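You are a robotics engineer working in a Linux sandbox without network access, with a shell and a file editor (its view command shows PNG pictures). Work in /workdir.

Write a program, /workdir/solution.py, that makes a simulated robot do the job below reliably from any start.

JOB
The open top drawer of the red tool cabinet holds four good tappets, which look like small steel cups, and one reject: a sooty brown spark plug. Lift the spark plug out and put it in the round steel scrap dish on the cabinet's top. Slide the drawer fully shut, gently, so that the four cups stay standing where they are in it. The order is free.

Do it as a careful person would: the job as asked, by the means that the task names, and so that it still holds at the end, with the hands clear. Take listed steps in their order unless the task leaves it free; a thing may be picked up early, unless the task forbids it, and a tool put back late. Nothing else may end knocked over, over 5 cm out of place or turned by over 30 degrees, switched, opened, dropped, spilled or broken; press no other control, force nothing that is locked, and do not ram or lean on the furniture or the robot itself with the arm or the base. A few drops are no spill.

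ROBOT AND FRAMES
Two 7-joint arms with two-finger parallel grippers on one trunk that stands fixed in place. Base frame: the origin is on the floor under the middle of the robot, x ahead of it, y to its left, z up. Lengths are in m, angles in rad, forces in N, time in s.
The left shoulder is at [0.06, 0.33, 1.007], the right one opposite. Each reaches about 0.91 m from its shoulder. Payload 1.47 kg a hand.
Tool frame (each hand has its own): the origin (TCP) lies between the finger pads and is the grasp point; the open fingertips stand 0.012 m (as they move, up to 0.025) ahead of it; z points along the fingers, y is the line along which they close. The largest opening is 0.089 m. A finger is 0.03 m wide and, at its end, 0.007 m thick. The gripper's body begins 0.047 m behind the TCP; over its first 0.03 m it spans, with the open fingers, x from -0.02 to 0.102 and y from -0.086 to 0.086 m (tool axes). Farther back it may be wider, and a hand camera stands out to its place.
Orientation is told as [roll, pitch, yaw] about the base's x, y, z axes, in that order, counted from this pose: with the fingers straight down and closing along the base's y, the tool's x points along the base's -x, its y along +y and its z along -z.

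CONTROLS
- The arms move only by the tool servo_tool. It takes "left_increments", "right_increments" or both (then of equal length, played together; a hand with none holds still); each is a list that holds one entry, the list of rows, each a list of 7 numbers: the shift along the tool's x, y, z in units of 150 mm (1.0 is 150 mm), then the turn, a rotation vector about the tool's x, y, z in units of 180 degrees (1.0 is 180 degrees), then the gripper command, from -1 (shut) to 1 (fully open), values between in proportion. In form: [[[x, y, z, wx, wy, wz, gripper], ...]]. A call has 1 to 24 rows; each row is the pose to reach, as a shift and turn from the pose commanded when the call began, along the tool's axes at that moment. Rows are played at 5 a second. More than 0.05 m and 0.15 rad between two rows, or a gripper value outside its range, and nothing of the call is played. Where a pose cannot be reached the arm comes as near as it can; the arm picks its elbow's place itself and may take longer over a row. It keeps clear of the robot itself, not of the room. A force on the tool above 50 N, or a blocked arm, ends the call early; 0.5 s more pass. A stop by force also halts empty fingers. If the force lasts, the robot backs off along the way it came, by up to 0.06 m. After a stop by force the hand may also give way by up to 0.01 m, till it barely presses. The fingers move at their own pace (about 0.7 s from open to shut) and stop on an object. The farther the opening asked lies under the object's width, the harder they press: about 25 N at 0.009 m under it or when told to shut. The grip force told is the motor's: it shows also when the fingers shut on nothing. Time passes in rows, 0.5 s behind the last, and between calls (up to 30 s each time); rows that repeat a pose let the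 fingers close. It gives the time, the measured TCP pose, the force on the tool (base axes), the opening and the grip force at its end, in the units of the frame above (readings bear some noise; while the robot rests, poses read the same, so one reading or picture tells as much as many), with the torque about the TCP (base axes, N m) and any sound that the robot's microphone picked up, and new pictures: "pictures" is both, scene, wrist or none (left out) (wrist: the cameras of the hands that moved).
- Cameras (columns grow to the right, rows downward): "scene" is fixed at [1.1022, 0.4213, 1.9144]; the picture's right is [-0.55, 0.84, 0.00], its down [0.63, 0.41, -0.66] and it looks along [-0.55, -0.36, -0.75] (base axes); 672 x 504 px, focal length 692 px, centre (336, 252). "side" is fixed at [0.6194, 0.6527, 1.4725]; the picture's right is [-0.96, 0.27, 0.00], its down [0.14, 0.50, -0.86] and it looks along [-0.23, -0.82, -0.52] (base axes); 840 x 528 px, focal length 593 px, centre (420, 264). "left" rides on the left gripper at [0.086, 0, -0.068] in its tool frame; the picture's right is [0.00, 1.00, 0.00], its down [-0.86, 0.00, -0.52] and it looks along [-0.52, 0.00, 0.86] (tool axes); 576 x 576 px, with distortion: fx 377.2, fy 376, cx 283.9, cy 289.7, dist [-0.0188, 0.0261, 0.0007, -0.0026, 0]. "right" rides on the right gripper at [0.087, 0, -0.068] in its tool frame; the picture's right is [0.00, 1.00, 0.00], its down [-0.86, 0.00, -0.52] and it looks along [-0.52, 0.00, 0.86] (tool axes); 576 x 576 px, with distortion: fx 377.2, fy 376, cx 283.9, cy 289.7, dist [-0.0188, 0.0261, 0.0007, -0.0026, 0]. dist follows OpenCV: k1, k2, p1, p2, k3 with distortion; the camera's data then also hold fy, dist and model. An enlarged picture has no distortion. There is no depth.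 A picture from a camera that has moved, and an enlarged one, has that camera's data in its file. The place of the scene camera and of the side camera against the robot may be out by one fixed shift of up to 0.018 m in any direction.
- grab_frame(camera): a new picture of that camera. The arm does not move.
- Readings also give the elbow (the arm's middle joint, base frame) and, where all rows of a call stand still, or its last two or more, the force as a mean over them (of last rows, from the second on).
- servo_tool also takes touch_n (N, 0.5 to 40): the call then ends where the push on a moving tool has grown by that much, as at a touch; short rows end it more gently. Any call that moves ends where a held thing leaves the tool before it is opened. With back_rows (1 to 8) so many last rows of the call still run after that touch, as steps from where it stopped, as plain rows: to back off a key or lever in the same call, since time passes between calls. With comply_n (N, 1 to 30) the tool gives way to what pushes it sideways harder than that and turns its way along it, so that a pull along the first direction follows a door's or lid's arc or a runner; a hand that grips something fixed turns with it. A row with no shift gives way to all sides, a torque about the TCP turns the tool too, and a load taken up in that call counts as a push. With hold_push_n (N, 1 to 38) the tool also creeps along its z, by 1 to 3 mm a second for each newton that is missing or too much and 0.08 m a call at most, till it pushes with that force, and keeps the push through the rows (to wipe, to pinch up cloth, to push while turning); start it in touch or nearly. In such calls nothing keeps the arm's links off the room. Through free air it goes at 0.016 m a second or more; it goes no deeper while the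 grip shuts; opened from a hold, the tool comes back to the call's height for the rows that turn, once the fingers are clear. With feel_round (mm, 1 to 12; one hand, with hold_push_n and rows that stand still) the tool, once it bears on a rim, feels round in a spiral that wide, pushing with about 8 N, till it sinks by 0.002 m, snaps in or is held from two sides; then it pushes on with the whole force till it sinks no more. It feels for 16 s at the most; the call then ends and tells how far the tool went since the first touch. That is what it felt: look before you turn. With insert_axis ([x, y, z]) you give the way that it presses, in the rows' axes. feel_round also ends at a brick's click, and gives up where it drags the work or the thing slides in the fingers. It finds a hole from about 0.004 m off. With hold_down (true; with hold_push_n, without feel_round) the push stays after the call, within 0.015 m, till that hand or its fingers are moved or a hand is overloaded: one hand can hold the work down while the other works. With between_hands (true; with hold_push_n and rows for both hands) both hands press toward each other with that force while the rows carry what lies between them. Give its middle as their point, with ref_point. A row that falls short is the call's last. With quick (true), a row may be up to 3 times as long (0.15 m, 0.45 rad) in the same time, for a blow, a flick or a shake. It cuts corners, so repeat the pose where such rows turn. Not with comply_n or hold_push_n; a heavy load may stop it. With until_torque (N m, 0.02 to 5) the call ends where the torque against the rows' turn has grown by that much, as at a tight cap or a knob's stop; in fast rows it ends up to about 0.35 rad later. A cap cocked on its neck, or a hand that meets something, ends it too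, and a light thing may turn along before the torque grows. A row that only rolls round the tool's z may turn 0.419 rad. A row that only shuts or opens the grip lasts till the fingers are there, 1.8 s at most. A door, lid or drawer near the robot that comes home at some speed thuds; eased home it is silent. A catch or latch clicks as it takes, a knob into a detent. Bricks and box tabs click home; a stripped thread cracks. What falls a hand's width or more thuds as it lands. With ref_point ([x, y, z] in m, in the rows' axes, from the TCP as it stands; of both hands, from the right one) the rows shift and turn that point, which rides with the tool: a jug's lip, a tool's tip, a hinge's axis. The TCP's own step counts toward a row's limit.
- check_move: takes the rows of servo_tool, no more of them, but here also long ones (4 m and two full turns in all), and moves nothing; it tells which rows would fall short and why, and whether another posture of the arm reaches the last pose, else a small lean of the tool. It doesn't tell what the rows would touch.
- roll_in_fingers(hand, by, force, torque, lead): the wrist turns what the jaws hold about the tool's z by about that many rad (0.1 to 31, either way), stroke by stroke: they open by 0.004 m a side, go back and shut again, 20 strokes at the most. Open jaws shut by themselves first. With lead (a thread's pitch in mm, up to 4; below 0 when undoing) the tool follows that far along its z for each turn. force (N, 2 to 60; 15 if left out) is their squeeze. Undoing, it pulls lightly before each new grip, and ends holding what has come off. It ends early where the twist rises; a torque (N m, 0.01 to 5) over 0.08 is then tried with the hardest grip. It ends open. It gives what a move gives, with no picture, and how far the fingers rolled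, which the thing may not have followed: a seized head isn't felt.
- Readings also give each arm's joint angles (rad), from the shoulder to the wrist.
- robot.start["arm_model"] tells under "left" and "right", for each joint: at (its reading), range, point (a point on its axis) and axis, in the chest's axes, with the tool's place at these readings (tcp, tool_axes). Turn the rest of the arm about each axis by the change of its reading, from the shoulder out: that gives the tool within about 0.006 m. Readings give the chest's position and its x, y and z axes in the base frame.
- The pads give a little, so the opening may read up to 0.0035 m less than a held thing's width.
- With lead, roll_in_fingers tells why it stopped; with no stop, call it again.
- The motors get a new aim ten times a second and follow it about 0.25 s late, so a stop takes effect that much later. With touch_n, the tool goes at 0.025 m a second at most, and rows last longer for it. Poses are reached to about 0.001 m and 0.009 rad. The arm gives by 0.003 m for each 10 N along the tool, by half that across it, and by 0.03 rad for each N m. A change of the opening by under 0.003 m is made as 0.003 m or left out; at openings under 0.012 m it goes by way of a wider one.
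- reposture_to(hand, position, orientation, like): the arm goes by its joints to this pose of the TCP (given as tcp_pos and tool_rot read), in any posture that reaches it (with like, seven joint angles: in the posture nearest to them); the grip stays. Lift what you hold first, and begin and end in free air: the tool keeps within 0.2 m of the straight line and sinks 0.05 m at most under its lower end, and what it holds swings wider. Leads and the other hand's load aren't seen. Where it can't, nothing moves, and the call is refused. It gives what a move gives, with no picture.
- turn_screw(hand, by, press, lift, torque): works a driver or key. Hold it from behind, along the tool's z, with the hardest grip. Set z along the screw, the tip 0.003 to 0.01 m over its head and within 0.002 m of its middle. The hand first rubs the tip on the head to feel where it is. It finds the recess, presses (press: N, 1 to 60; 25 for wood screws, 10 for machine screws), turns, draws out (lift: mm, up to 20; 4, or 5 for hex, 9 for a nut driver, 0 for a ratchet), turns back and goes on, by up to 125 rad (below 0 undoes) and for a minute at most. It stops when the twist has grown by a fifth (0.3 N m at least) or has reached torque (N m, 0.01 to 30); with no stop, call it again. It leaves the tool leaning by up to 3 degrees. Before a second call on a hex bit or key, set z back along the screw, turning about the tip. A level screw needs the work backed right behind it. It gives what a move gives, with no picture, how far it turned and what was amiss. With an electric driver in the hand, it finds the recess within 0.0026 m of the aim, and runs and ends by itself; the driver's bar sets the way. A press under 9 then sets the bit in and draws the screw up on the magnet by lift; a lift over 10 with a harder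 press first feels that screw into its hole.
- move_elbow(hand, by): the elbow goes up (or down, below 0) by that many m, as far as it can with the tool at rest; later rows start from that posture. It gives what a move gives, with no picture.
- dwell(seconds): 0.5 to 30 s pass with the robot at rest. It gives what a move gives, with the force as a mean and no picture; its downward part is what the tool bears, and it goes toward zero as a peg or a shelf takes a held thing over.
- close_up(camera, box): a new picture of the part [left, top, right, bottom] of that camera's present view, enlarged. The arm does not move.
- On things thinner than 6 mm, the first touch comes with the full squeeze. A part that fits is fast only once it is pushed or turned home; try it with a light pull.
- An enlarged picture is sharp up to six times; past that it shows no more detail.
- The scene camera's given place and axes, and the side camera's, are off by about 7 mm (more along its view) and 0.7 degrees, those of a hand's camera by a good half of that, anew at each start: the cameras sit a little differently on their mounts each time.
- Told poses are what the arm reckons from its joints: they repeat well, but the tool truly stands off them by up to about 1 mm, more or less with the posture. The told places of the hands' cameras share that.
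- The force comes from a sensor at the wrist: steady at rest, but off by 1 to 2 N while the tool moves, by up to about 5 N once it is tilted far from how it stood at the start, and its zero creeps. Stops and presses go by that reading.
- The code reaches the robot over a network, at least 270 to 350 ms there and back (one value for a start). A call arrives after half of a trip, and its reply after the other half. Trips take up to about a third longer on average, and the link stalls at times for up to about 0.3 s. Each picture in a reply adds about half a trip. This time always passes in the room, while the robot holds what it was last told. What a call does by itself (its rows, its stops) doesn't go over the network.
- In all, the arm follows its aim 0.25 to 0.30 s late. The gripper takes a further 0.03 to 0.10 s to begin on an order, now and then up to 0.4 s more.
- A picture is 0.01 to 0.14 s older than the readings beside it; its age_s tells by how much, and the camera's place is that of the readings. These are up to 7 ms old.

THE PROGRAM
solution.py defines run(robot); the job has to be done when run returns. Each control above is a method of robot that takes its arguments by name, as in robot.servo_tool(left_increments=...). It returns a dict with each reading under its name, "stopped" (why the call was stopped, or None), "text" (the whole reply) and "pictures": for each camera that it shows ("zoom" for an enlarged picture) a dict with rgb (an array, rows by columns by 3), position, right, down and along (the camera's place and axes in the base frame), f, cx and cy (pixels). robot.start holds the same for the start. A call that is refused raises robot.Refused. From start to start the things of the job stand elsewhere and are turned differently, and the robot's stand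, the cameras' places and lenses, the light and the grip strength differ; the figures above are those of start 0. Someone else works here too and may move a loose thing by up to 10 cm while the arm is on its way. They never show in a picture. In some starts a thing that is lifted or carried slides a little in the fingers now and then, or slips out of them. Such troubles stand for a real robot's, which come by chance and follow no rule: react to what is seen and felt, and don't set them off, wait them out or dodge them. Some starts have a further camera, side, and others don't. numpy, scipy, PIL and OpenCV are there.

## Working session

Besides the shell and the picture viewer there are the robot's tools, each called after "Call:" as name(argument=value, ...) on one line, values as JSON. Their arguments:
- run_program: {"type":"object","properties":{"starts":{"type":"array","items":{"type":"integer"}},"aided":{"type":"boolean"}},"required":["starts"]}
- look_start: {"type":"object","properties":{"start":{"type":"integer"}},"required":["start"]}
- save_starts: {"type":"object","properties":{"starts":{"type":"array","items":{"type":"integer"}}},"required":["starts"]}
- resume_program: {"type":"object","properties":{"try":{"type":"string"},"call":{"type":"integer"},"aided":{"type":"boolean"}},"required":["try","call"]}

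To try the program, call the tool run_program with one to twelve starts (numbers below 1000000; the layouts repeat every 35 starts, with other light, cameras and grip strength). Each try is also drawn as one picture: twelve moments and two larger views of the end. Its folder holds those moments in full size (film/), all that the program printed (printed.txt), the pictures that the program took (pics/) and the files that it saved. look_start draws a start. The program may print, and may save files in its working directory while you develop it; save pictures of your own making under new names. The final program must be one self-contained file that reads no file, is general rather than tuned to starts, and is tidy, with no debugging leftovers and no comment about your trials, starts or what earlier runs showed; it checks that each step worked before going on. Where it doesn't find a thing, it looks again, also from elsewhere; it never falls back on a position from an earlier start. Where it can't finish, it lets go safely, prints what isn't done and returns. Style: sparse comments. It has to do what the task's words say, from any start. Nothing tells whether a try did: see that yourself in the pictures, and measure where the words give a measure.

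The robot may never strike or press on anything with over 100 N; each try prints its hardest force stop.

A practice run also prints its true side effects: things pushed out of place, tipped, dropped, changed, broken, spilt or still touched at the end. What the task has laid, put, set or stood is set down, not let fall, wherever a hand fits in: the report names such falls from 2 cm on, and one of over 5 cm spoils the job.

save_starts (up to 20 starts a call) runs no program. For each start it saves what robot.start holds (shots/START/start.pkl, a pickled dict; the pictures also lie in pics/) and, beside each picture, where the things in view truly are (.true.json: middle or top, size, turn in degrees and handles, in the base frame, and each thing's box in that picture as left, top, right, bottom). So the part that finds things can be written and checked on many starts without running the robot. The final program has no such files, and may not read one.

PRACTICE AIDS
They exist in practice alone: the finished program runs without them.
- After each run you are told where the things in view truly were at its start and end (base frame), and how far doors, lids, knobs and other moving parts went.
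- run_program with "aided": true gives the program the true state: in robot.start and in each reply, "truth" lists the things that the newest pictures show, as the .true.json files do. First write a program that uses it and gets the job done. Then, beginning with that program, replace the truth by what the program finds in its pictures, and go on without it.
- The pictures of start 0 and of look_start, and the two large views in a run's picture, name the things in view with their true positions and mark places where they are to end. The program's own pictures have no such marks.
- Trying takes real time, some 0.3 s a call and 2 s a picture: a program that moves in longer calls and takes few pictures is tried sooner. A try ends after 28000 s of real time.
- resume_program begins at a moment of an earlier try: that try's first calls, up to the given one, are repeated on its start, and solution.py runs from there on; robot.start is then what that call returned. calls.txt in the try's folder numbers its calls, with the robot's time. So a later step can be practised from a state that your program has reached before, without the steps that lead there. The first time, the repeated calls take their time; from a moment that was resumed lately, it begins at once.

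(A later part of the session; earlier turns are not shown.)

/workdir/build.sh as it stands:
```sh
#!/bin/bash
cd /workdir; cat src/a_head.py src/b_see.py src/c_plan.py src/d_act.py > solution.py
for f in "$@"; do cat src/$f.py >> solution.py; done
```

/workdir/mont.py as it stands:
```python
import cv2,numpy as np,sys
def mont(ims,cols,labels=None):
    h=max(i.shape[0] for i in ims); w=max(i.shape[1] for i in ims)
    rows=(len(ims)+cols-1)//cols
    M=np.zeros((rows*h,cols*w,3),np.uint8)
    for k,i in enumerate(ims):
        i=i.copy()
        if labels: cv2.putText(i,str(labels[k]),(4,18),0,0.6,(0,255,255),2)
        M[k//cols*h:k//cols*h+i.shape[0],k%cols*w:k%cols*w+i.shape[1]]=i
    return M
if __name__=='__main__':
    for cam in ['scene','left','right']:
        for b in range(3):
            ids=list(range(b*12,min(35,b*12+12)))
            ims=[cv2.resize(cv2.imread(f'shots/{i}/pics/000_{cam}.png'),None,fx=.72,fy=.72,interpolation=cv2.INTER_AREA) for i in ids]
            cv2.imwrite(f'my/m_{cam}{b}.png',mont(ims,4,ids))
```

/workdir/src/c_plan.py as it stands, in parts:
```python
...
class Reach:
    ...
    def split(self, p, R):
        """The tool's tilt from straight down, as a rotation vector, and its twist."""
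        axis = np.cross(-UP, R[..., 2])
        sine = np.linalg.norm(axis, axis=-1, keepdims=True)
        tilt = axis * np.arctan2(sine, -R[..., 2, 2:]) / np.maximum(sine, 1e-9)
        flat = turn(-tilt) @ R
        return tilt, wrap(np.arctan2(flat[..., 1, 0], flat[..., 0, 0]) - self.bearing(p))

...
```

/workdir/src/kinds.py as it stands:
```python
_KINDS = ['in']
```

```bash
cd /workdir && for s in 0 7 32; do echo == $s; grep -v "frame\|^  dish\|grasp" runs/011_start$s/log.txt | cut -c1-230 | sed 's/cups .*\]\] ERR/ERR/' | tail -n 18 | cut -c1-150; done; echo "_KINDS = ['move']" > src/kinds.py; ./build.sh dbg stage kinds
```

```text
== 0
   servo r n18 t195.5 p[0.3477, -0.4692, 1.2356] F[0.2, 0.4, 0.3] w0.0888 g0 q7 -1.15  
   servo l n7 t198.2 p[0.4521, 0.3377, 1.237] F[-0.3, 0.2, 0.1] w0.0888 g0 q7 2.27  
   servo l n7 t200.9 p[0.4512, 0.3377, 1.0552] F[0.1, 0.0, 0.1] w0.0888 g0 q7 2.21  
  cab 0.7053 0.0809 2.3540 open 0.2811 ERR u -0.0035 v -0.0058 yaw -0.0021 open 0.0024 mount [[-0.004, 0.003, 0.0065], [-0.001, 0.0, 0.0015]]
   servo l n4 t203.9 p[0.4512, 0.3378, 1.0554] F[0.0, -0.1, -0.1] w0.0000 g19 q7 2.21  
   servo l n10 t210.1 p[0.4497, 0.3372, 0.9358] F[0.0, 0.1, 0.4] w0.0000 g20 q7 2.15  
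   servo l n19 t214.9 p[0.4757, 0.3118, 0.9358] F[-2.3, 2.8, 0.5] w0.0000 g19 q7 2.22  
   servo l n24 t220.6 p[0.5601, 0.2272, 0.9357] F[-2.4, 3.0, 0.0] w0.0000 g18 q7 2.45  
   servo l n24 t226.4 p[0.6448, 0.1421, 0.936] F[-1.8, 3.5, -0.2] w0.0000 g20 q7 2.64  
   servo l n24 t230.8 p[0.6642, 0.1199, 0.937] F[-0.7, 0.6, -0.2] w0.0000 g20 q7 2.67 stopped in row 18 (left hand): the force on the tool changed by 
   servo l n7 t233.5 p[0.6472, 0.1377, 0.9372] F[-0.4, 0.2, 0.0] w0.0000 g20 q7 2.64  
   servo l n11 t239.9 p[0.6462, 0.1373, 1.0617] F[0.1, -0.1, 0.1] w0.0000 g20 q7 2.66  
   servo l n4 t242.2 p[0.6462, 0.1369, 1.0617] F[0.3, -0.2, 0.2] w0.0888 g0 q7 2.66  
  cab 0.7031 0.0832 2.3573 open -0.0009 ERR u -0.0004 v -0.0058 yaw 0.0011 open -0.0009 mount [[-0.004, 0.003, 0.0065], [-0.001, 0.0, 0.0015]]
   servo l n4 t244.6 p[0.6462, 0.1369, 1.0616] F[0.3, -0.1, 0.0] w0.0888 g0 q7 2.66  
   servo l n7 t247.4 p[0.6453, 0.1374, 1.2365] F[0.2, -0.1, 0.3] w0.0888 g0 q7 2.67  
   servo l n16 t252.0 p[0.3489, 0.4699, 1.2375] F[0.3, -0.2, 0.5] w0.0888 g0 q7 2.67  
   servo r n4 t253.8 p[0.348, -0.4689, 1.2357] F[0.0, -0.1, 0.0] w0.0888 g0 q7 -1.15  
== 7
   servo r n16 t225.3 p[0.3487, -0.4694, 1.2365] F[-0.3, 0.7, -0.5] w0.0885 g0 q7 -0.24  
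   servo l n8 t228.2 p[0.4759, 0.2853, 1.2384] F[0.0, 0.4, -0.5] w0.0888 g0 q7 2.44  
   servo l n7 t230.9 p[0.4753, 0.2856, 1.0553] F[0.6, 0.4, -0.1] w0.0888 g0 q7 2.39  
  cab 0.7251 0.0426 2.3597 open 0.2638 ERR u 0.0049 v 0.0073 yaw 0.0035 open -0.0008 mount [[-0.0033, 0.0056, -0.0025], [0.0003, 0.0013, -0.0065]]
   servo l n4 t233.9 p[0.4754, 0.2856, 1.0553] F[0.5, 0.5, 0.0] w0.0000 g23 q7 2.39  
   servo l n10 t240.0 p[0.4798, 0.2857, 0.9354] F[0.0, 0.2, 0.2] w0.0000 g23 q7 2.33  
   servo l n19 t244.7 p[0.5059, 0.2597, 0.9359] F[-3.2, 2.5, 1.3] w0.0000 g23 q7 2.40  
   servo l n24 t250.5 p[0.5902, 0.1756, 0.9349] F[-2.4, 3.1, 0.4] w0.0000 g23 q7 2.57  
   servo l n21 t255.5 p[0.6645, 0.1015, 0.9349] F[-3.3, 2.0, -1.4] w0.0000 g23 q7 2.69  
   servo l n24 t260.6 p[0.6912, 0.0762, 0.9375] F[-0.2, 0.9, -0.7] w0.0000 g22 q7 2.72 stopped in row 21 (left hand): the force on the tool changed by
   servo l n6 t263.1 p[0.6735, 0.0936, 0.9371] F[0.5, 0.5, 0.0] w0.0000 g22 q7 2.70  
   servo l n11 t269.4 p[0.6735, 0.0938, 1.0615] F[0.3, 0.1, -0.1] w0.0000 g23 q7 2.71  
   servo l n4 t271.7 p[0.6734, 0.0939, 1.0614] F[0.3, 0.2, 0.0] w0.0888 g0 q7 2.71  
  cab 0.7246 0.0431 2.3558 open -0.0023 ERR u 0.0062 v 0.0066 yaw -0.0004 open -0.0023 mount [[-0.0033, 0.0056, -0.0025], [0.0003, 0.0013, -0.0065]]
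   servo l n4 t273.9 p[0.6734, 0.0939, 1.0614] F[0.2, 0.0, -0.1] w0.0888 g0 q7 2.71  
   servo l n7 t276.6 p[0.6731, 0.0929, 1.237] F[0.6, 0.0, -0.6] w0.0888 g0 q7 2.72  
   servo l n18 t281.5 p[0.3471, 0.4692, 1.2368] F[0.4, -0.2, 0.2] w0.0888 g0 q7 2.71  
   servo r n4 t283.2 p[0.3492, -0.4691, 1.2364] F[0.0, 0.3, 0.2] w0.0885 g0 q7 -0.25  
== 32
   servo l n1 t175.3 p[0.786, 0.0977, 1.0657] F[0.4, 0.1, -0.4] w0.0887 g0 q7 -1.96  
   servo l n17 t180.1 p[0.3744, -0.1209, 1.0662] F[0.2, -0.1, -0.3] w0.0887 g0 q7 -1.39  
   servo l n1 t181.7 p[0.3729, -0.1205, 1.0563] F[0.3, -0.1, -0.1] w0.0887 g0 q7 -1.38  
  cab 0.6295 0.1328 3.9226 open 0.2789 ERR u -0.0007 v 0.0012 yaw -0.0044 open 0.0010 mount [[-0.0003, 0.0, -0.003], [0.0003, -0.0003, 0.0075]]
   servo l n4 t184.6 p[0.3729, -0.1206, 1.056] F[0.2, -0.1, -0.2] w0.0000 g16 q7 -1.38  
   servo l n11 t190.9 p[0.3729, -0.1207, 0.9353] F[0.0, -0.2, -0.3] w0.0000 g16 q7 -1.34  
   servo l n19 t195.6 p[0.3979, -0.0966, 0.936] F[-2.4, -2.8, -0.6] w0.0000 g16 q7 -1.42  
   servo l n24 t201.4 p[0.483, -0.0108, 0.9362] F[-1.2, -3.4, -0.2] w0.0000 g15 q7 -1.63  
   servo l n24 t207.2 p[0.5684, 0.0738, 0.9356] F[-3.4, -1.5, 0.1] w0.0000 g15 q7 -1.89  
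   servo l n24 t212.2 p[0.5911, 0.0949, 0.9357] F[-0.4, -1.0, -0.5] w0.0000 g16 q7 -1.97 stopped in row 20 (left hand): the force on the tool changed 
   servo l n6 t214.7 p[0.5734, 0.0774, 0.9357] F[0.1, -0.2, -0.1] w0.0000 g16 q7 -1.90  
   servo l n11 t221.0 p[0.5739, 0.0775, 1.0619] F[0.0, -0.2, -0.1] w0.0000 g16 q7 -1.92  
   servo l n4 t223.4 p[0.5735, 0.0775, 1.0619] F[0.0, -0.1, -0.3] w0.0887 g0 q7 -1.92  
  cab 0.6280 0.1313 3.9237 open -0.0013 ERR u 0.0013 v 0.0019 yaw -0.0032 open -0.0013 mount [[-0.0003, 0.0, -0.003], [0.0003, -0.0003, 0.0075]]
   servo l n4 t225.8 p[0.5735, 0.0774, 1.0619] F[0.2, -0.1, -0.3] w0.0887 g0 q7 -1.92  
   servo l n7 t228.6 p[0.5731, 0.0768, 1.2372] F[0.4, -0.2, -0.7] w0.0887 g0 q7 -1.98  
   servo l n17 t233.4 p[0.3485, 0.4698, 1.2382] F[0.2, -0.1, -0.2] w0.0887 g0 q7 -1.51  
   servo r n4 t235.1 p[0.3483, -0.4687, 1.2369] F[0.1, -0.3, -0.3] w0.0887 g0 q7 -2.24  
```

Call:
run_program(starts=[1,2,6,9,14,32], aided=true)

```text
start 1: the program ran to its end; ended at 225 s after 120 calls; force stops 0; side effects: none; picture: runs/012_start1/film.png
truly, at the start (base frame, m): sooty spark plug middle [0.551, 0.085, 0.848], turned -135.0 degrees; steel parts dish middle [0.708, -0.228, 0.981], turned 72.0 degrees; top tool cabinet drawer middle [0.598, 0.18, 0.863], slid to 0.22 (shut 0.0, open 0.375); rusty washer middle [0.687, -0.222, 0.975], turned 112.0 degrees; bucket tappet middle [0.452, 0.043, 0.85], turned -135.0 degrees; rusty nut middle [0.702, -0.25, 0.978], turned 152.0 degrees; rusty nut middle [0.715, -0.207, 0.978], turned 72.0 degrees
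truly, at the end (base frame, m): sooty spark plug middle [0.698, -0.222, 0.987], turned -165.0 degrees; steel parts dish middle [0.708, -0.228, 0.981], turned 72.0 degrees; top tool cabinet drawer middle [0.753, 0.025, 0.863], slid to -0.0 (shut 0.0, open 0.375)
truly, parts that move: top tool cabinet drawer slides from 0 (shut) to 375 (open) mm: 220 at the start, -0 to 220 on the way, -0 at the end; second tool cabinet drawer slides from 0 (shut) to 375 (open) mm: 0 at the start, 0 to 0 on the way, 0 at the end
kind move
moved to [0.065 0.061] -17.0
search_plug pick let_go STAGED search_plug pick deliver let_go search_plug slide | grasps 4

start 2: the program ran to its end; ended at 223 s after 116 calls; force stops 0; side effects: none; picture: runs/012_start2/film.png
truly, at the start (base frame, m): sooty spark plug middle [0.45, -0.379, 0.848], turned -180.0 degrees; steel parts dish middle [0.324, -0.716, 0.981], turned 62.0 degrees; top tool cabinet drawer middle [0.55, -0.346, 0.863], slid to 0.22 (shut 0.0, open 0.375); rusty nut middle [0.334, -0.697, 0.978], turned 62.0 degrees; rusty washer middle [0.304, -0.706, 0.975], turned 102.0 degrees; rusty washer middle [0.344, -0.724, 0.975], turned -178.0 degrees; rusty nut middle [0.315, -0.736, 0.978], turned 142.0 degrees; bucket tappet middle [0.35, -0.339, 0.85], turned 180.0 degrees
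truly, at the end (base frame, m): sooty spark plug middle [0.34, -0.711, 0.984], turned 98.0 degrees; steel parts dish middle [0.324, -0.716, 0.981], turned 62.0 degrees; top tool cabinet drawer middle [0.55, -0.566, 0.863], slid to -0.0 (shut 0.0, open 0.375); rusty nut middle [0.334, -0.696, 0.978], turned 62.0 degrees; rusty washer middle [0.303, -0.706, 0.975], turned 101.0 degrees; rusty washer middle [0.344, -0.727, 0.975], turned -177.0 degrees; rusty nut middle [0.315, -0.736, 0.978], turned 142.0 degrees; bucket tappet middle [0.35, -0.56, 0.85], turned -180.0 degrees; bucket tappet middle [0.55, -0.56, 0.85], turned -180.0 degrees
truly, parts that move: top tool cabinet drawer slides from 0 (shut) to 375 (open) mm: 220 at the start, -0 to 220 on the way, -0 at the end; third tool cabinet drawer slides from 0 (shut) to 375 (open) mm: 0 at the start, 0 to 0 on the way, 0 at the end; fourth tool cabinet drawer slides from 0 (shut) to 375 (open) mm: 0 at the start, 0 to 0 on the way, 0 at the end; second tool cabinet drawer slides from 0 (shut) to 375 (open) mm: 0 at the start, 0 to 0 on the way, 0 at the end
kind move
moved to [0.066 0.048] -22.0
search_plug pick let_go STAGED search_plug pick deliver let_go search_plug slide | grasps 4

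start 6: the program ran to its end; ended at 210 s after 124 calls; force stops 0; side effects: none; picture: runs/012_start6/film.png
truly, at the start (base frame, m): sooty spark plug middle [0.38, 0.5, 0.848], turned -90.0 degrees; steel parts dish middle [0.545, 0.406, 0.981], turned -51.0 degrees; top tool cabinet drawer middle [0.346, 0.6, 0.863], slid to 0.22 (shut 0.0, open 0.375); rusty washer middle [0.529, 0.391, 0.975], turned 69.0 degrees; rusty nut middle [0.53, 0.422, 0.978], turned 29.0 degrees; rusty nut middle [0.559, 0.389, 0.978], turned -51.0 degrees; rusty washer middle [0.562, 0.42, 0.975], turned -11.0 degrees; bucket tappet middle [0.339, 0.4, 0.85], turned -90.0 degrees
truly, at the end (base frame, m): sooty spark plug middle [0.55, 0.405, 0.984], turned -90.0 degrees; steel parts dish middle [0.545, 0.406, 0.981], turned -51.0 degrees; top tool cabinet drawer middle [0.566, 0.6, 0.863], slid to -0.0 (shut 0.0, open 0.375); rusty nut middle [0.53, 0.425, 0.978], turned 29.0 degrees; rusty washer middle [0.529, 0.39, 0.975], turned 69.0 degrees; rusty washer middle [0.562, 0.42, 0.975], turned -11.0 degrees; rusty nut middle [0.559, 0.389, 0.978], turned -51.0 degrees; bucket tappet middle [0.56, 0.4, 0.85], turned -90.0 degrees
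truly, parts that move: top tool cabinet drawer slides from 0 (shut) to 375 (open) mm: 220 at the start, -0 to 220 on the way, -0 at the end; second tool cabinet drawer slides from 0 (shut) to 375 (open) mm: 0 at the start, 0 to 0 on the way, 0 at the end; third tool cabinet drawer slides from 0 (shut) to 375 (open) mm: 0 at the start, 0 to 0 on the way, 0 at the end; fourth tool cabinet drawer slides from 0 (shut) to 375 (open) mm: 0 at the start, 0 to 0 on the way, 0 at the end
kind move
moved to [0.118 0.104] -85.0
search_plug pick let_go STAGED search_plug pick deliver let_go search_plug slide | grasps 5

start 9: the program ran to its end; ended at 234 s after 123 calls; force stops 0; side effects: none; picture: runs/012_start9/film.png
truly, at the start (base frame, m): sooty spark plug middle [0.657, 0.121, 0.848], turned -135.0 degrees; steel parts dish middle [0.86, -0.174, 0.981], turned 139.0 degrees; top tool cabinet drawer middle [0.704, 0.215, 0.863], slid to 0.22 (shut 0.0, open 0.375); bucket tappet middle [0.558, 0.079, 0.85], turned -135.0 degrees
truly, at the end (base frame, m): sooty spark plug middle [0.844, -0.172, 0.988], turned 11.0 degrees; steel parts dish middle [0.86, -0.174, 0.981], turned 139.0 degrees; top tool cabinet drawer middle [0.859, 0.06, 0.863], slid to -0.0 (shut 0.0, open 0.375)
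truly, parts that move: top tool cabinet drawer slides from 0 (shut) to 375 (open) mm: 220 at the start, -0 to 220 on the way, -0 at the end; second tool cabinet drawer slides from 0 (shut) to 375 (open) mm: 0 at the start, 0 to 0 on the way, 0 at the end; third tool cabinet drawer slides from 0 (shut) to 375 (open) mm: 0 at the start, 0 to 0 on the way, 0 at the end; fourth tool cabinet drawer slides from 0 (shut) to 375 (open) mm: 0 at the start, 0 to 0 on the way, 0 at the end
kind move
moved to [0.135 0.143] 53.0
search_plug pick let_go STAGED search_plug pick deliver let_go search_plug slide | grasps 4

start 14: the program ran to its end; ended at 233 s after 121 calls; force stops 0; side effects: none; picture: runs/012_start14/film.png
truly, at the start (base frame, m): sooty spark plug middle [0.587, 0.05, 0.848], turned -135.0 degrees; steel parts dish middle [0.769, -0.229, 0.981], turned 51.0 degrees; top tool cabinet drawer middle [0.633, 0.145, 0.863], slid to 0.22 (shut 0.0, open 0.375)
truly, at the end (base frame, m): sooty spark plug middle [0.76, -0.221, 0.987], turned -165.0 degrees; steel parts dish middle [0.769, -0.229, 0.981], turned 51.0 degrees; top tool cabinet drawer middle [0.789, -0.011, 0.863], slid to -0.0 (shut 0.0, open 0.375)
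truly, parts that move: top tool cabinet drawer slides from 0 (shut) to 375 (open) mm: 220 at the start, -0 to 220 on the way, -0 at the end; second tool cabinet drawer slides from 0 (shut) to 375 (open) mm: 0 at the start, 0 to 0 on the way, 0 at the end
kind move
moved to [0.056 0.149] -12.0
search_plug pick let_go STAGED search_plug pick deliver let_go search_plug slide | grasps 5

start 32: the program ran to its end; ended at 224 s after 118 calls; force stops 0; side effects: none; picture: runs/012_start32/film.png
truly, at the start (base frame, m): sooty spark plug middle [0.657, 0.021, 0.848], turned -45.0 degrees; steel parts dish middle [0.814, 0.09, 0.981], turned -112.0 degrees; top tool cabinet drawer middle [0.562, 0.068, 0.863], slid to 0.22 (shut 0.0, open 0.375); bucket tappet middle [0.445, 0.176, 0.85], turned -45.0 degrees; safety goggles middle [0.663, 0.395, 0.997], turned -35.0 degrees; bucket tappet middle [0.501, 0.12, 0.85], turned -45.0 degrees
truly, at the end (base frame, m): sooty spark plug middle [0.797, 0.097, 0.986], turned -29.0 degrees; steel parts dish middle [0.814, 0.09, 0.981], turned -112.0 degrees; top tool cabinet drawer middle [0.718, 0.223, 0.863], slid to -0.0 (shut 0.0, open 0.375); safety goggles middle [0.663, 0.395, 0.997], turned -35.0 degrees
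truly, parts that move: top tool cabinet drawer slides from 0 (shut) to 375 (open) mm: 220 at the start, -0 to 220 on the way, -0 at the end; second tool cabinet drawer slides from 0 (shut) to 375 (open) mm: 0 at the start, 0 to 0 on the way, 0 at the end; fourth tool cabinet drawer slides from 0 (shut) to 375 (open) mm: 0 at the start, 0 to 0 on the way, 0 at the end
kind move
moved to [0.078 0.048] -35.0
search_plug pick let_go STAGED search_plug pick deliver let_go search_plug slide | grasps 5
```

```bash
cd /workdir && echo "_KINDS = ['drop_low','drop_way','drop_way']" > src/kinds.py; ./build.sh dbg stage kinds
```

```text
(no output)
```

Call:
run_program(starts=[0,3,6,8,10,12,21,32], aided=true)

```text
start 0: the program ran to its end; ended at 190 s after 102 calls; force stops 0; side effects: none; picture: runs/013_start0/film.png
truly, at the start (base frame, m): sooty spark plug middle [0.587, 0.05, 0.848], turned -135.0 degrees; steel parts dish middle [0.675, -0.107, 0.981], turned -152.0 degrees; top tool cabinet drawer middle [0.633, 0.145, 0.863], slid to 0.22 (shut 0.0, open 0.375)
truly, at the end (base frame, m): sooty spark plug middle [0.683, -0.103, 0.984], turned -177.0 degrees; steel parts dish middle [0.675, -0.107, 0.981], turned -152.0 degrees; top tool cabinet drawer middle [0.789, -0.011, 0.863], slid to -0.0 (shut 0.0, open 0.375)
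truly, parts that move: top tool cabinet drawer slides from 0 (shut) to 375 (open) mm: 220 at the start, -0 to 220 on the way, -0 at the end; second tool cabinet drawer slides from 0 (shut) to 375 (open) mm: 0 at the start, 0 to 0 on the way, 0 at the end
kind drop_low
dropped at [0.5784 0.0557 0.9456]
trying again: the right hand did not get there: staged drop
search_plug pick deliver search_plug pick deliver let_go search_plug slide | grasps 5

start 3: the program ran to its end; ended at 166 s after 124 calls; force stops 0; side effects: spark plug was dropped, not set down; sooty spark plug was let fall 18 cm into its place; picture: runs/013_start3/film.png
truly, at the start (base frame, m): sooty spark plug middle [0.622, 0.085, 0.848], turned -135.0 degrees; steel parts dish middle [0.725, -0.16, 0.981], turned 152.0 degrees; top tool cabinet drawer middle [0.669, 0.18, 0.863], slid to 0.22 (shut 0.0, open 0.375)
truly, at the end (base frame, m): sooty spark plug middle [0.556, 0.069, 0.848], turned -137.0 degrees; steel parts dish middle [0.725, -0.16, 0.981], turned 152.0 degrees; top tool cabinet drawer middle [0.669, 0.18, 0.863], slid to 0.22 (shut 0.0, open 0.375)
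truly, parts that move: top tool cabinet drawer slides from 0 (shut) to 375 (open) mm: 220 at the start, 220 to 220 on the way, 220 at the end; second tool cabinet drawer slides from 0 (shut) to 375 (open) mm: 0 at the start, 0 to 0 on the way, 0 at the end; fourth tool cabinet drawer slides from 0 (shut) to 375 (open) mm: 0 at the start, 0 to 0 on the way, 0 at the end
kind drop_way
dropped at [0.6435 0.032  1.0458]
trying again: the right hand did not get there: staged drop
trying again: no grasp fits the spark plug
trying again: no grasp fits the spark plug
trying again: no grasp fits the spark plug
trying again: no grasp fits the spark plug
trying again: no grasp fits the spark plug
trying again: no grasp fits the spark plug
trying again: no grasp fits the spark plug
trying again: no grasp fits the spark plug
trying again: no grasp fits the spark plug
trying again: no grasp fits the spark plug
trying again: no grasp fits the spark plug
trying again: no grasp fits the spark plug
trying again: no grasp fits the spark plug
trying again: no grasp fits the spark plug
not done: putting the spark plug in the dish; shutting the drawer (the spark plug was not found or could not be carried)
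search_plug pick deliver search_plug pick search_plug pick search_plug pick search_plug pick search_plug pick search_plug pick search_plug pick search_plug pick search_plug pick search_plug pick search_plug pick search_plug pick search_plug pick search_plug pick | grasps 16

start 6: the program ran to its end; ended at 156 s after 124 calls; force stops 0; side effects: spark plug was dropped, not set down; sooty spark plug was let fall 5 cm into its place; picture: runs/013_start6/film.png
truly, at the start (base frame, m): sooty spark plug middle [0.38, 0.5, 0.848], turned -90.0 degrees; steel parts dish middle [0.545, 0.406, 0.981], turned -51.0 degrees; top tool cabinet drawer middle [0.346, 0.6, 0.863], slid to 0.22 (shut 0.0, open 0.375); rusty washer middle [0.529, 0.391, 0.975], turned 69.0 degrees; rusty nut middle [0.53, 0.422, 0.978], turned 29.0 degrees; rusty nut middle [0.559, 0.389, 0.978], turned -51.0 degrees; rusty washer middle [0.562, 0.42, 0.975], turned -11.0 degrees; bucket tappet middle [0.339, 0.4, 0.85], turned -90.0 degrees
truly, at the end (base frame, m): sooty spark plug middle [0.48, 0.555, 0.97], turned -112.0 degrees; steel parts dish middle [0.545, 0.406, 0.981], turned -51.0 degrees; top tool cabinet drawer middle [0.346, 0.6, 0.863], slid to 0.22 (shut 0.0, open 0.375); rusty nut middle [0.53, 0.422, 0.978], turned 29.0 degrees; rusty washer middle [0.529, 0.391, 0.975], turned 69.0 degrees; rusty washer middle [0.562, 0.42, 0.975], turned -11.0 degrees; rusty nut middle [0.558, 0.389, 0.978], turned -51.0 degrees; bucket tappet middle [0.339, 0.4, 0.85], turned -90.0 degrees; bucket tappet middle [0.339, 0.6, 0.85], turned -90.0 degrees; bucket tappet middle [0.339, 0.68, 0.85], turned -90.0 degrees
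truly, parts that move: top tool cabinet drawer slides from 0 (shut) to 375 (open) mm: 220 at the start, 220 to 220 on the way, 220 at the end; second tool cabinet drawer slides from 0 (shut) to 375 (open) mm: 0 at the start, 0 to 0 on the way, 0 at the end; third tool cabinet drawer slides from 0 (shut) to 375 (open) mm: 0 at the start, 0 to 0 on the way, 0 at the end; fourth tool cabinet drawer slides from 0 (shut) to 375 (open) mm: 0 at the start, 0 to 0 on the way, 0 at the end
kind drop_way
dropped at [0.4799 0.4458 1.0435]
trying again: the left hand did not get there: staged drop
trying again: no grasp fits the spark plug
trying again: no grasp fits the spark plug
trying again: no grasp fits the spark plug
trying again: no grasp fits the spark plug
trying again: no grasp fits the spark plug
trying again: no grasp fits the spark plug
trying again: no grasp fits the spark plug
trying again: no grasp fits the spark plug
trying again: no grasp fits the spark plug
trying again: no grasp fits the spark plug
trying again: no grasp fits the spark plug
trying again: no grasp fits the spark plug
trying again: no grasp fits the spark plug
trying again: no grasp fits the spark plug
not done: putting the spark plug in the dish; shutting the drawer (the spark plug was not found or could not be carried)
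search_plug pick deliver search_plug pick search_plug pick search_plug pick search_plug pick search_plug pick search_plug pick search_plug pick search_plug pick search_plug pick search_plug pick search_plug pick search_plug pick search_plug pick search_plug pick | grasps 16

start 8: the program ran to its end; ended at 185 s after 104 calls; force stops 0; side effects: none; picture: runs/013_start8/film.png
truly, at the start (base frame, m): sooty spark plug middle [0.587, 0.05, 0.848], turned -135.0 degrees; steel parts dish middle [0.822, -0.301, 0.981], turned -155.0 degrees; top tool cabinet drawer middle [0.633, 0.145, 0.863], slid to 0.22 (shut 0.0, open 0.375); bucket tappet middle [0.487, 0.008, 0.85], turned -135.0 degrees
truly, at the end (base frame, m): sooty spark plug middle [0.801, -0.298, 0.987], turned 170.0 degrees; steel parts dish middle [0.822, -0.301, 0.981], turned -155.0 degrees; top tool cabinet drawer middle [0.789, -0.011, 0.863], slid to -0.0 (shut 0.0, open 0.375)
truly, parts that move: top tool cabinet drawer slides from 0 (shut) to 375 (open) mm: 220 at the start, -0 to 220 on the way, -0 at the end; second tool cabinet drawer slides from 0 (shut) to 375 (open) mm: 0 at the start, 0 to 0 on the way, 0 at the end; third tool cabinet drawer slides from 0 (shut) to 375 (open) mm: 0 at the start, 0 to 0 on the way, 0 at the end; fourth tool cabinet drawer slides from 0 (shut) to 375 (open) mm: 0 at the start, 0 to 0 on the way, 0 at the end
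kind drop_way
dropped at [ 0.6876 -0.12    1.0482]
trying again: the right hand did not get there: staged drop
search_plug pick deliver search_plug pick deliver let_go search_plug slide | grasps 4

start 10: the program ran to its end; ended at 168 s after 126 calls; force stops 0; side effects: spark plug was dropped, not set down; sooty spark plug was let fall 5 cm into its place; picture: runs/013_start10/film.png
truly, at the start (base frame, m): sooty spark plug middle [0.45, -0.38, 0.848], turned 180.0 degrees; steel parts dish middle [0.386, -0.71, 0.981], turned -41.0 degrees; top tool cabinet drawer middle [0.55, -0.346, 0.863], slid to 0.22 (shut 0.0, open 0.375); bucket tappet middle [0.35, -0.339, 0.85], turned 180.0 degrees; rusty nut middle [0.368, -0.697, 0.978], turned 39.0 degrees; rusty washer middle [0.4, -0.693, 0.975], turned -1.0 degrees
truly, at the end (base frame, m): sooty spark plug middle [0.31, -0.477, 0.971], turned 2.0 degrees; steel parts dish middle [0.386, -0.71, 0.981], turned -41.0 degrees; top tool cabinet drawer middle [0.55, -0.346, 0.863], slid to 0.22 (shut 0.0, open 0.375); rusty nut middle [0.368, -0.697, 0.978], turned 39.0 degrees; rusty washer middle [0.4, -0.693, 0.975], turned -1.0 degrees; rusty nut middle [0.402, -0.724, 0.978], turned -41.0 degrees; rusty washer middle [0.373, -0.728, 0.975], turned 79.0 degrees; bucket tappet middle [0.35, -0.339, 0.85], turned 180.0 degrees
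truly, parts that move: top tool cabinet drawer slides from 0 (shut) to 375 (open) mm: 220 at the start, 220 to 220 on the way, 220 at the end; second tool cabinet drawer slides from 0 (shut) to 375 (open) mm: 0 at the start, 0 to 0 on the way, 0 at the end; third tool cabinet drawer slides from 0 (shut) to 375 (open) mm: 0 at the start, 0 to 0 on the way, 0 at the end; fourth tool cabinet drawer slides from 0 (shut) to 375 (open) mm: 0 at the start, 0 to 0 on the way, 0 at the end
kind drop_way
dropped at [ 0.429  -0.4931  1.0424]
trying again: the right hand did not get there: staged drop
trying again: no grasp fits the spark plug
trying again: no grasp fits the spark plug
trying again: no grasp fits the spark plug
trying again: no grasp fits the spark plug
trying again: no grasp fits the spark plug
trying again: no grasp fits the spark plug
trying again: no grasp fits the spark plug
trying again: no grasp fits the spark plug
trying again: no grasp fits the spark plug
trying again: no grasp fits the spark plug
trying again: no grasp fits the spark plug
trying again: no grasp fits the spark plug
trying again: no grasp fits the spark plug
trying again: no grasp fits the spark plug
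not done: putting the spark plug in the dish; shutting the drawer (the spark plug was not found or could not be carried)
search_plug pick deliver search_plug pick search_plug pick search_plug pick search_plug pick search_plug pick search_plug pick search_plug pick search_plug pick search_plug pick search_plug pick search_plug pick search_plug pick search_plug pick search_plug pick | grasps 16

start 12: the program ran to its end; ended at 164 s after 125 calls; force stops 0; side effects: spark plug was dropped, not set down; sooty spark plug was let fall 6 cm into its place; picture: runs/013_start12/film.png
truly, at the start (base frame, m): sooty spark plug middle [0.587, 0.05, 0.848], turned -135.0 degrees; steel parts dish middle [0.762, -0.064, 0.981], turned 136.0 degrees; top tool cabinet drawer middle [0.633, 0.145, 0.863], slid to 0.22 (shut 0.0, open 0.375)
truly, at the end (base frame, m): sooty spark plug middle [0.667, -0.001, 0.971], turned -88.0 degrees; steel parts dish middle [0.762, -0.064, 0.981], turned 136.0 degrees; top tool cabinet drawer middle [0.633, 0.145, 0.863], slid to 0.22 (shut 0.0, open 0.375)
truly, parts that move: top tool cabinet drawer slides from 0 (shut) to 375 (open) mm: 220 at the start, 220 to 220 on the way, 220 at the end; second tool cabinet drawer slides from 0 (shut) to 375 (open) mm: 0 at the start, 0 to 0 on the way, 0 at the end; third tool cabinet drawer slides from 0 (shut) to 375 (open) mm: 0 at the start, 0 to 0 on the way, 0 at the end
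kind drop_way
dropped at [ 0.6601 -0.0079  1.0476]
trying again: the right hand did not get there: staged drop
trying again: no grasp fits the spark plug
trying again: no grasp fits the spark plug
trying again: no grasp fits the spark plug
trying again: no grasp fits the spark plug
trying again: no grasp fits the spark plug
trying again: no grasp fits the spark plug
trying again: no grasp fits the spark plug
trying again: no grasp fits the spark plug
trying again: no grasp fits the spark plug
trying again: no grasp fits the spark plug
trying again: no grasp fits the spark plug
trying again: no grasp fits the spark plug
trying again: no grasp fits the spark plug
trying again: no grasp fits the spark plug
not done: putting the spark plug in the dish; shutting the drawer (the spark plug was not found or could not be carried)
search_plug pick deliver search_plug pick search_plug pick search_plug pick search_plug pick search_plug pick search_plug pick search_plug pick search_plug pick search_plug pick search_plug pick search_plug pick search_plug pick search_plug pick search_plug pick | grasps 16

start 21: the program ran to its end; ended at 157 s after 124 calls; force stops 0; side effects: spark plug was dropped, not set down; sooty spark plug was let fall 6 cm into its place; picture: runs/013_start21/film.png
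truly, at the start (base frame, m): sooty spark plug middle [0.587, 0.05, 0.848], turned -135.0 degrees; steel parts dish middle [0.797, -0.288, 0.981], turned -178.0 degrees; top tool cabinet drawer middle [0.633, 0.145, 0.863], slid to 0.22 (shut 0.0, open 0.375)
truly, at the end (base frame, m): sooty spark plug middle [0.832, -0.087, 0.97], turned 23.0 degrees; steel parts dish middle [0.797, -0.288, 0.981], turned -178.0 degrees; top tool cabinet drawer middle [0.633, 0.145, 0.863], slid to 0.22 (shut 0.0, open 0.375)
truly, parts that move: top tool cabinet drawer slides from 0 (shut) to 375 (open) mm: 220 at the start, 220 to 220 on the way, 220 at the end; second tool cabinet drawer slides from 0 (shut) to 375 (open) mm: 0 at the start, 0 to 0 on the way, 0 at the end; third tool cabinet drawer slides from 0 (shut) to 375 (open) mm: 0 at the start, 0 to 0 on the way, 0 at the end; fourth tool cabinet drawer slides from 0 (shut) to 375 (open) mm: 0 at the start, 0 to 0 on the way, 0 at the end
kind drop_way
dropped at [ 0.6847 -0.1434  1.0472]
trying again: the right hand did not get there: staged drop
trying again: no grasp fits the spark plug
trying again: no grasp fits the spark plug
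trying again: no grasp fits the spark plug
trying again: no grasp fits the spark plug
trying again: no grasp fits the spark plug
trying again: no grasp fits the spark plug
trying again: no grasp fits the spark plug
trying again: no grasp fits the spark plug
trying again: no grasp fits the spark plug
trying again: no grasp fits the spark plug
trying again: no grasp fits the spark plug
trying again: no grasp fits the spark plug
trying again: no grasp fits the spark plug
trying again: no grasp fits the spark plug
not done: putting the spark plug in the dish; shutting the drawer (the spark plug was not found or could not be carried)
search_plug pick deliver search_plug pick search_plug pick search_plug pick search_plug pick search_plug pick search_plug pick search_plug pick search_plug pick search_plug pick search_plug pick search_plug pick search_plug pick search_plug pick search_plug pick | grasps 16

start 32: the program ran to its end; ended at 201 s after 138 calls; force stops 0; side effects: none; picture: runs/013_start32/film.png
truly, at the start (base frame, m): sooty spark plug middle [0.657, 0.021, 0.848], turned -45.0 degrees; steel parts dish middle [0.814, 0.09, 0.981], turned -112.0 degrees; top tool cabinet drawer middle [0.562, 0.068, 0.863], slid to 0.22 (shut 0.0, open 0.375); bucket tappet middle [0.445, 0.176, 0.85], turned -45.0 degrees; safety goggles middle [0.663, 0.395, 0.997], turned -35.0 degrees; bucket tappet middle [0.501, 0.12, 0.85], turned -45.0 degrees
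truly, at the end (base frame, m): sooty spark plug middle [0.557, 0.056, 0.848], turned -155.0 degrees; steel parts dish middle [0.814, 0.09, 0.981], turned -112.0 degrees; top tool cabinet drawer middle [0.537, 0.043, 0.863], slid to 0.2555 (shut 0.0, open 0.375); safety goggles middle [0.663, 0.395, 0.997], turned -35.0 degrees
truly, parts that move: top tool cabinet drawer slides from 0 (shut) to 375 (open) mm: 220 at the start, 220 to 255.5 on the way, 255.5 at the end; second tool cabinet drawer slides from 0 (shut) to 375 (open) mm: 0 at the start, 0 to 0 on the way, 0 at the end; fourth tool cabinet drawer slides from 0 (shut) to 375 (open) mm: 0 at the start, 0 to 0 on the way, 0 at the end
kind drop_low
dropped at [0.6515 0.0159 0.9574]
trying again: the left hand did not get there: staged drop
trying again: no grasp fits the spark plug
trying again: no grasp fits the spark plug
trying again: no grasp fits the spark plug
trying again: no grasp fits the spark plug
trying again: no grasp fits the spark plug
trying again: no grasp fits the spark plug
trying again: no grasp fits the spark plug
trying again: no grasp fits the spark plug
trying again: no grasp fits the spark plug
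trying again: no grasp fits the spark plug
trying again: no grasp fits the spark plug
trying again: no grasp fits the spark plug
trying again: no grasp fits the spark plug
not done: putting the spark plug in the dish; shutting the drawer (the spark plug was not found or could not be carried)
search_plug pick deliver search_plug pick draw_out slide search_plug pick search_plug pick search_plug pick search_plug pick search_plug pick search_plug pick search_plug pick search_plug pick search_plug pick search_plug pick search_plug pick search_plug pick search_plug pick | grasps 16
```

```bash
cd /workdir && for s in 3 6 10 12 21 32; do echo == $s; grep -v "frame\|servo" runs/013_start$s/log.txt | grep -A12 "dropped at" | cut -c1-200; done; python - <<'EOF'
import cv2,glob
from mont import mont
ims=[];lab=[]
for s in (3,6,10,12,21,32):
    fs=sorted(glob.glob(f'/workdir/runs/013_start{s}/pics/*.png'))[-4:]
    for f in fs:
        if 'scene' in f or ('left' in f if s in(6,32) else 'right' in f):
            ims.append(cv2.resize(cv2.imread(f),None,fx=.72,fy=.72,interpolation=cv2.INTER_AREA)); lab.append(f'{s} '+f.split('/')[-1])
cv2.imwrite('/workdir/my/m.png',mont(ims,4,lab))
EOF
```

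```text
== 3
dropped at [0.6435 0.032  1.0458]
trying again: the right hand did not get there: staged drop
> search_plug
  cab 0.7281 0.1125 2.3624 open 0.2182 cups [[0.098, 0.193], [0.097, -0.166], [0.097, -0.087], [0.098, -0.007]] ERR u 0.0027 v 0.0059 yaw 0.0062 open -0.0018 mount [[0.0, 0.0056, -0.0035], [0.0026, -0
  dish True [ 0.7248 -0.1541  1.002 ] ERR [-0.0002  0.0059]
  plug drawer [0.5556 0.0772 0.8475] hd -47.6 sc 0.71 ERR [-0.0004  0.0082 -0.0005] true yaw -137.0
> pick
  grasp None
trying again: no grasp fits the spark plug
> search_plug
  cab 0.7282 0.1124 2.3624 open 0.2182 cups [[0.098, 0.193], [0.097, -0.166], [0.097, -0.087], [0.098, -0.007]] ERR u 0.0026 v 0.0059 yaw 0.0062 open -0.0018 mount [[-0.0003, 0.0056, -0.0035], [0.0026
  dish True [ 0.7249 -0.1542  1.002 ] ERR [-0.0001  0.0058]
  plug drawer [0.5551 0.0766 0.8475] hd -49.1 sc 0.70 ERR [-0.0009  0.0076 -0.0005] true yaw -137.0
== 6
dropped at [0.4799 0.4458 1.0435]
trying again: the left hand did not get there: staged drop
> search_plug
  cab 0.4370 0.6001 3.1443 open 0.2189 cups [[0.099, -0.08], [0.099, -0.001], [0.099, 0.199]] ERR u 0.0010 v -0.0001 yaw 0.0027 open -0.0011 mount [[-0.0007, 0.002, 0.003], [0.0003, 0.0006, -0.003]]
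  dish True [0.5466 0.4084 1.002 ] ERR [0.0016 0.0024]
  plug top [0.4814 0.5549 0.9705] hd 148.7 sc 0.82 ERR [ 0.0014 -0.0001  0.0005] true yaw -112.0
> pick
  grasp None
trying again: no grasp fits the spark plug
> search_plug
  cab 0.4371 0.6000 3.1445 open 0.2190 cups [[0.099, -0.08], [0.099, -0.001], [0.099, 0.199]] ERR u 0.0009 v -0.0000 yaw 0.0030 open -0.0010 mount [[-0.0007, 0.002, 0.003], [0.0006, -0.0003, -0.003]]
  dish True [0.5466 0.4083 1.002 ] ERR [0.0016 0.0023]
  plug top [0.4814 0.5549 0.9705] hd 148.7 sc 0.81 ERR [ 0.0014 -0.0001  0.0005] true yaw -112.0
== 10
dropped at [ 0.429  -0.4931  1.0424]
trying again: the right hand did not get there: staged drop
> search_plug
  cab 0.5487 -0.4394 1.5693 open 0.2196 cups [[0.1, -0.083], [0.1, -0.003], [0.099, 0.197]] ERR u -0.0014 v 0.0013 yaw -0.0015 open -0.0004 mount [[0.0004, -0.0017, 0.0035], [-0.0004, -0.003, 0.0]]
  dish True [ 0.4003 -0.7082  1.002 ] ERR [0.0143 0.0018]
  plug top [ 0.3098 -0.4839  0.9705] hd 80.9 sc 0.71 ERR [-0.0002 -0.0069 -0.0005] true yaw 2.0
> pick
  grasp None
trying again: no grasp fits the spark plug
> search_plug
  cab 0.5487 -0.4395 1.5694 open 0.2196 cups [[0.1, -0.083], [0.1, -0.003], [0.099, 0.197]] ERR u -0.0015 v 0.0013 yaw -0.0014 open -0.0004 mount [[0.0006, -0.0016, 0.0035], [-0.0004, -0.003, 0.0]]
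  dish True [ 0.4004 -0.7083  1.002 ] ERR [0.0144 0.0017]
  plug top [ 0.3098 -0.484   0.9705] hd 80.9 sc 0.71 ERR [-0.0002 -0.007  -0.0005] true yaw 2.0
== 12
dropped at [ 0.6601 -0.0079  1.0476]
trying again: the right hand did not get there: staged drop
> search_plug
  cab 0.6976 0.0815 2.3573 open 0.2151 cups [[0.098, -0.079], [0.098, 0.001], [0.098, 0.201], [0.094, -0.162]] ERR u 0.0024 v -0.0015 yaw 0.0011 open -0.0049 mount [[0.0007, 0.002, -0.0015], [-0.0023,
  dish True [ 0.7593 -0.0619  1.002 ] ERR [-0.0027  0.0021]
  plug top [ 0.6689 -0.002   0.9705] hd 108.1 sc 0.71 ERR [ 0.0019 -0.001  -0.0005] true yaw -88.0
> pick
  grasp None
trying again: no grasp fits the spark plug
> search_plug
  cab 0.6981 0.0823 2.3590 open 0.2149 cups [[0.098, -0.079], [0.098, 0.001], [0.098, 0.201], [0.093, -0.162]] ERR u 0.0025 v -0.0024 yaw 0.0028 open -0.0051 mount [[0.0007, 0.002, -0.0015], [-0.0023,
  dish True [ 0.7586 -0.0625  1.002 ] ERR [-0.0034  0.0015]
  plug top [ 0.6688 -0.002   0.9705] hd 108.2 sc 0.71 ERR [ 0.0018 -0.001  -0.0005] true yaw -88.0
== 21
dropped at [ 0.6847 -0.1434  1.0472]
trying again: the right hand did not get there: staged drop
> search_plug
  cab 0.6959 0.0791 2.3605 open 0.2174 cups [[0.1, -0.001], [0.101, -0.08], [0.099, 0.198], [0.096, -0.164]] ERR u 0.0018 v 0.0014 yaw 0.0043 open -0.0026 mount [[0.0017, -0.0023, 0.007], [0.001, -0.0
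  dish True [ 0.7944 -0.2861  1.002 ] ERR [-0.0026  0.0019]
  plug top [ 0.8276 -0.0859  0.9705] hd 108.2 sc 0.65 ERR [-0.0044  0.0011  0.0005] true yaw 23.0
> pick
  grasp None
trying again: no grasp fits the spark plug
> search_plug
  cab 0.6954 0.0786 2.3630 open 0.2174 cups [[0.1, -0.002], [0.1, -0.081], [0.099, 0.197], [0.096, -0.165]] ERR u 0.0019 v 0.0021 yaw 0.0068 open -0.0026 mount [[0.0017, -0.0023, 0.0075], [0.001, -0.0
  dish True [ 0.7933 -0.2849  1.002 ] ERR [-0.0037  0.0031]
  plug top [ 0.8283 -0.0862  0.9705] hd 105.4 sc 0.65 ERR [-0.0037  0.0008  0.0005] true yaw 23.0
== 32
dropped at [0.6515 0.0159 0.9574]
trying again: the left hand did not get there: staged drop
> search_plug
  cab 0.6307 0.1308 3.9221 open 0.2192 cups [[0.099, -0.081], [0.1, -0.006], [0.099, 0.197], [0.097, -0.165]] ERR u -0.0000 v 0.0035 yaw -0.0049 open -0.0008 mount [[-0.0007, 0.0003, -0.003], [-0.0007
  dish True [0.815 0.091 1.002] ERR [0.001 0.001]
  plug drawer [0.5831 0.0826 0.8475] hd -66.3 sc 0.81 ERR [ 0.0011  0.0006 -0.0005] true yaw -155.0
> pick
  grasp None
> draw_out
> slide
  cab 0.6305 0.1306 3.9227 open 0.2198 cups [[0.099, -0.163], [0.099, -0.083], [0.1, -0.005], [0.099, 0.199]] ERR u 0.0002 v 0.0035 yaw -0.0043 open -0.0002 mount [[-0.0007, 0.0003, -0.003], [-0.0007,
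  cab 0.6303 0.1304 3.9226 open 0.2556 cups [[0.135, -0.163], [0.135, -0.082], [0.136, -0.005], [0.135, 0.199]] ERR u 0.0006 v 0.0035 yaw -0.0044 open 0.0001 mount [[-0.0007, 0.0003, -0.003], [-0.0007
> search_plug
```

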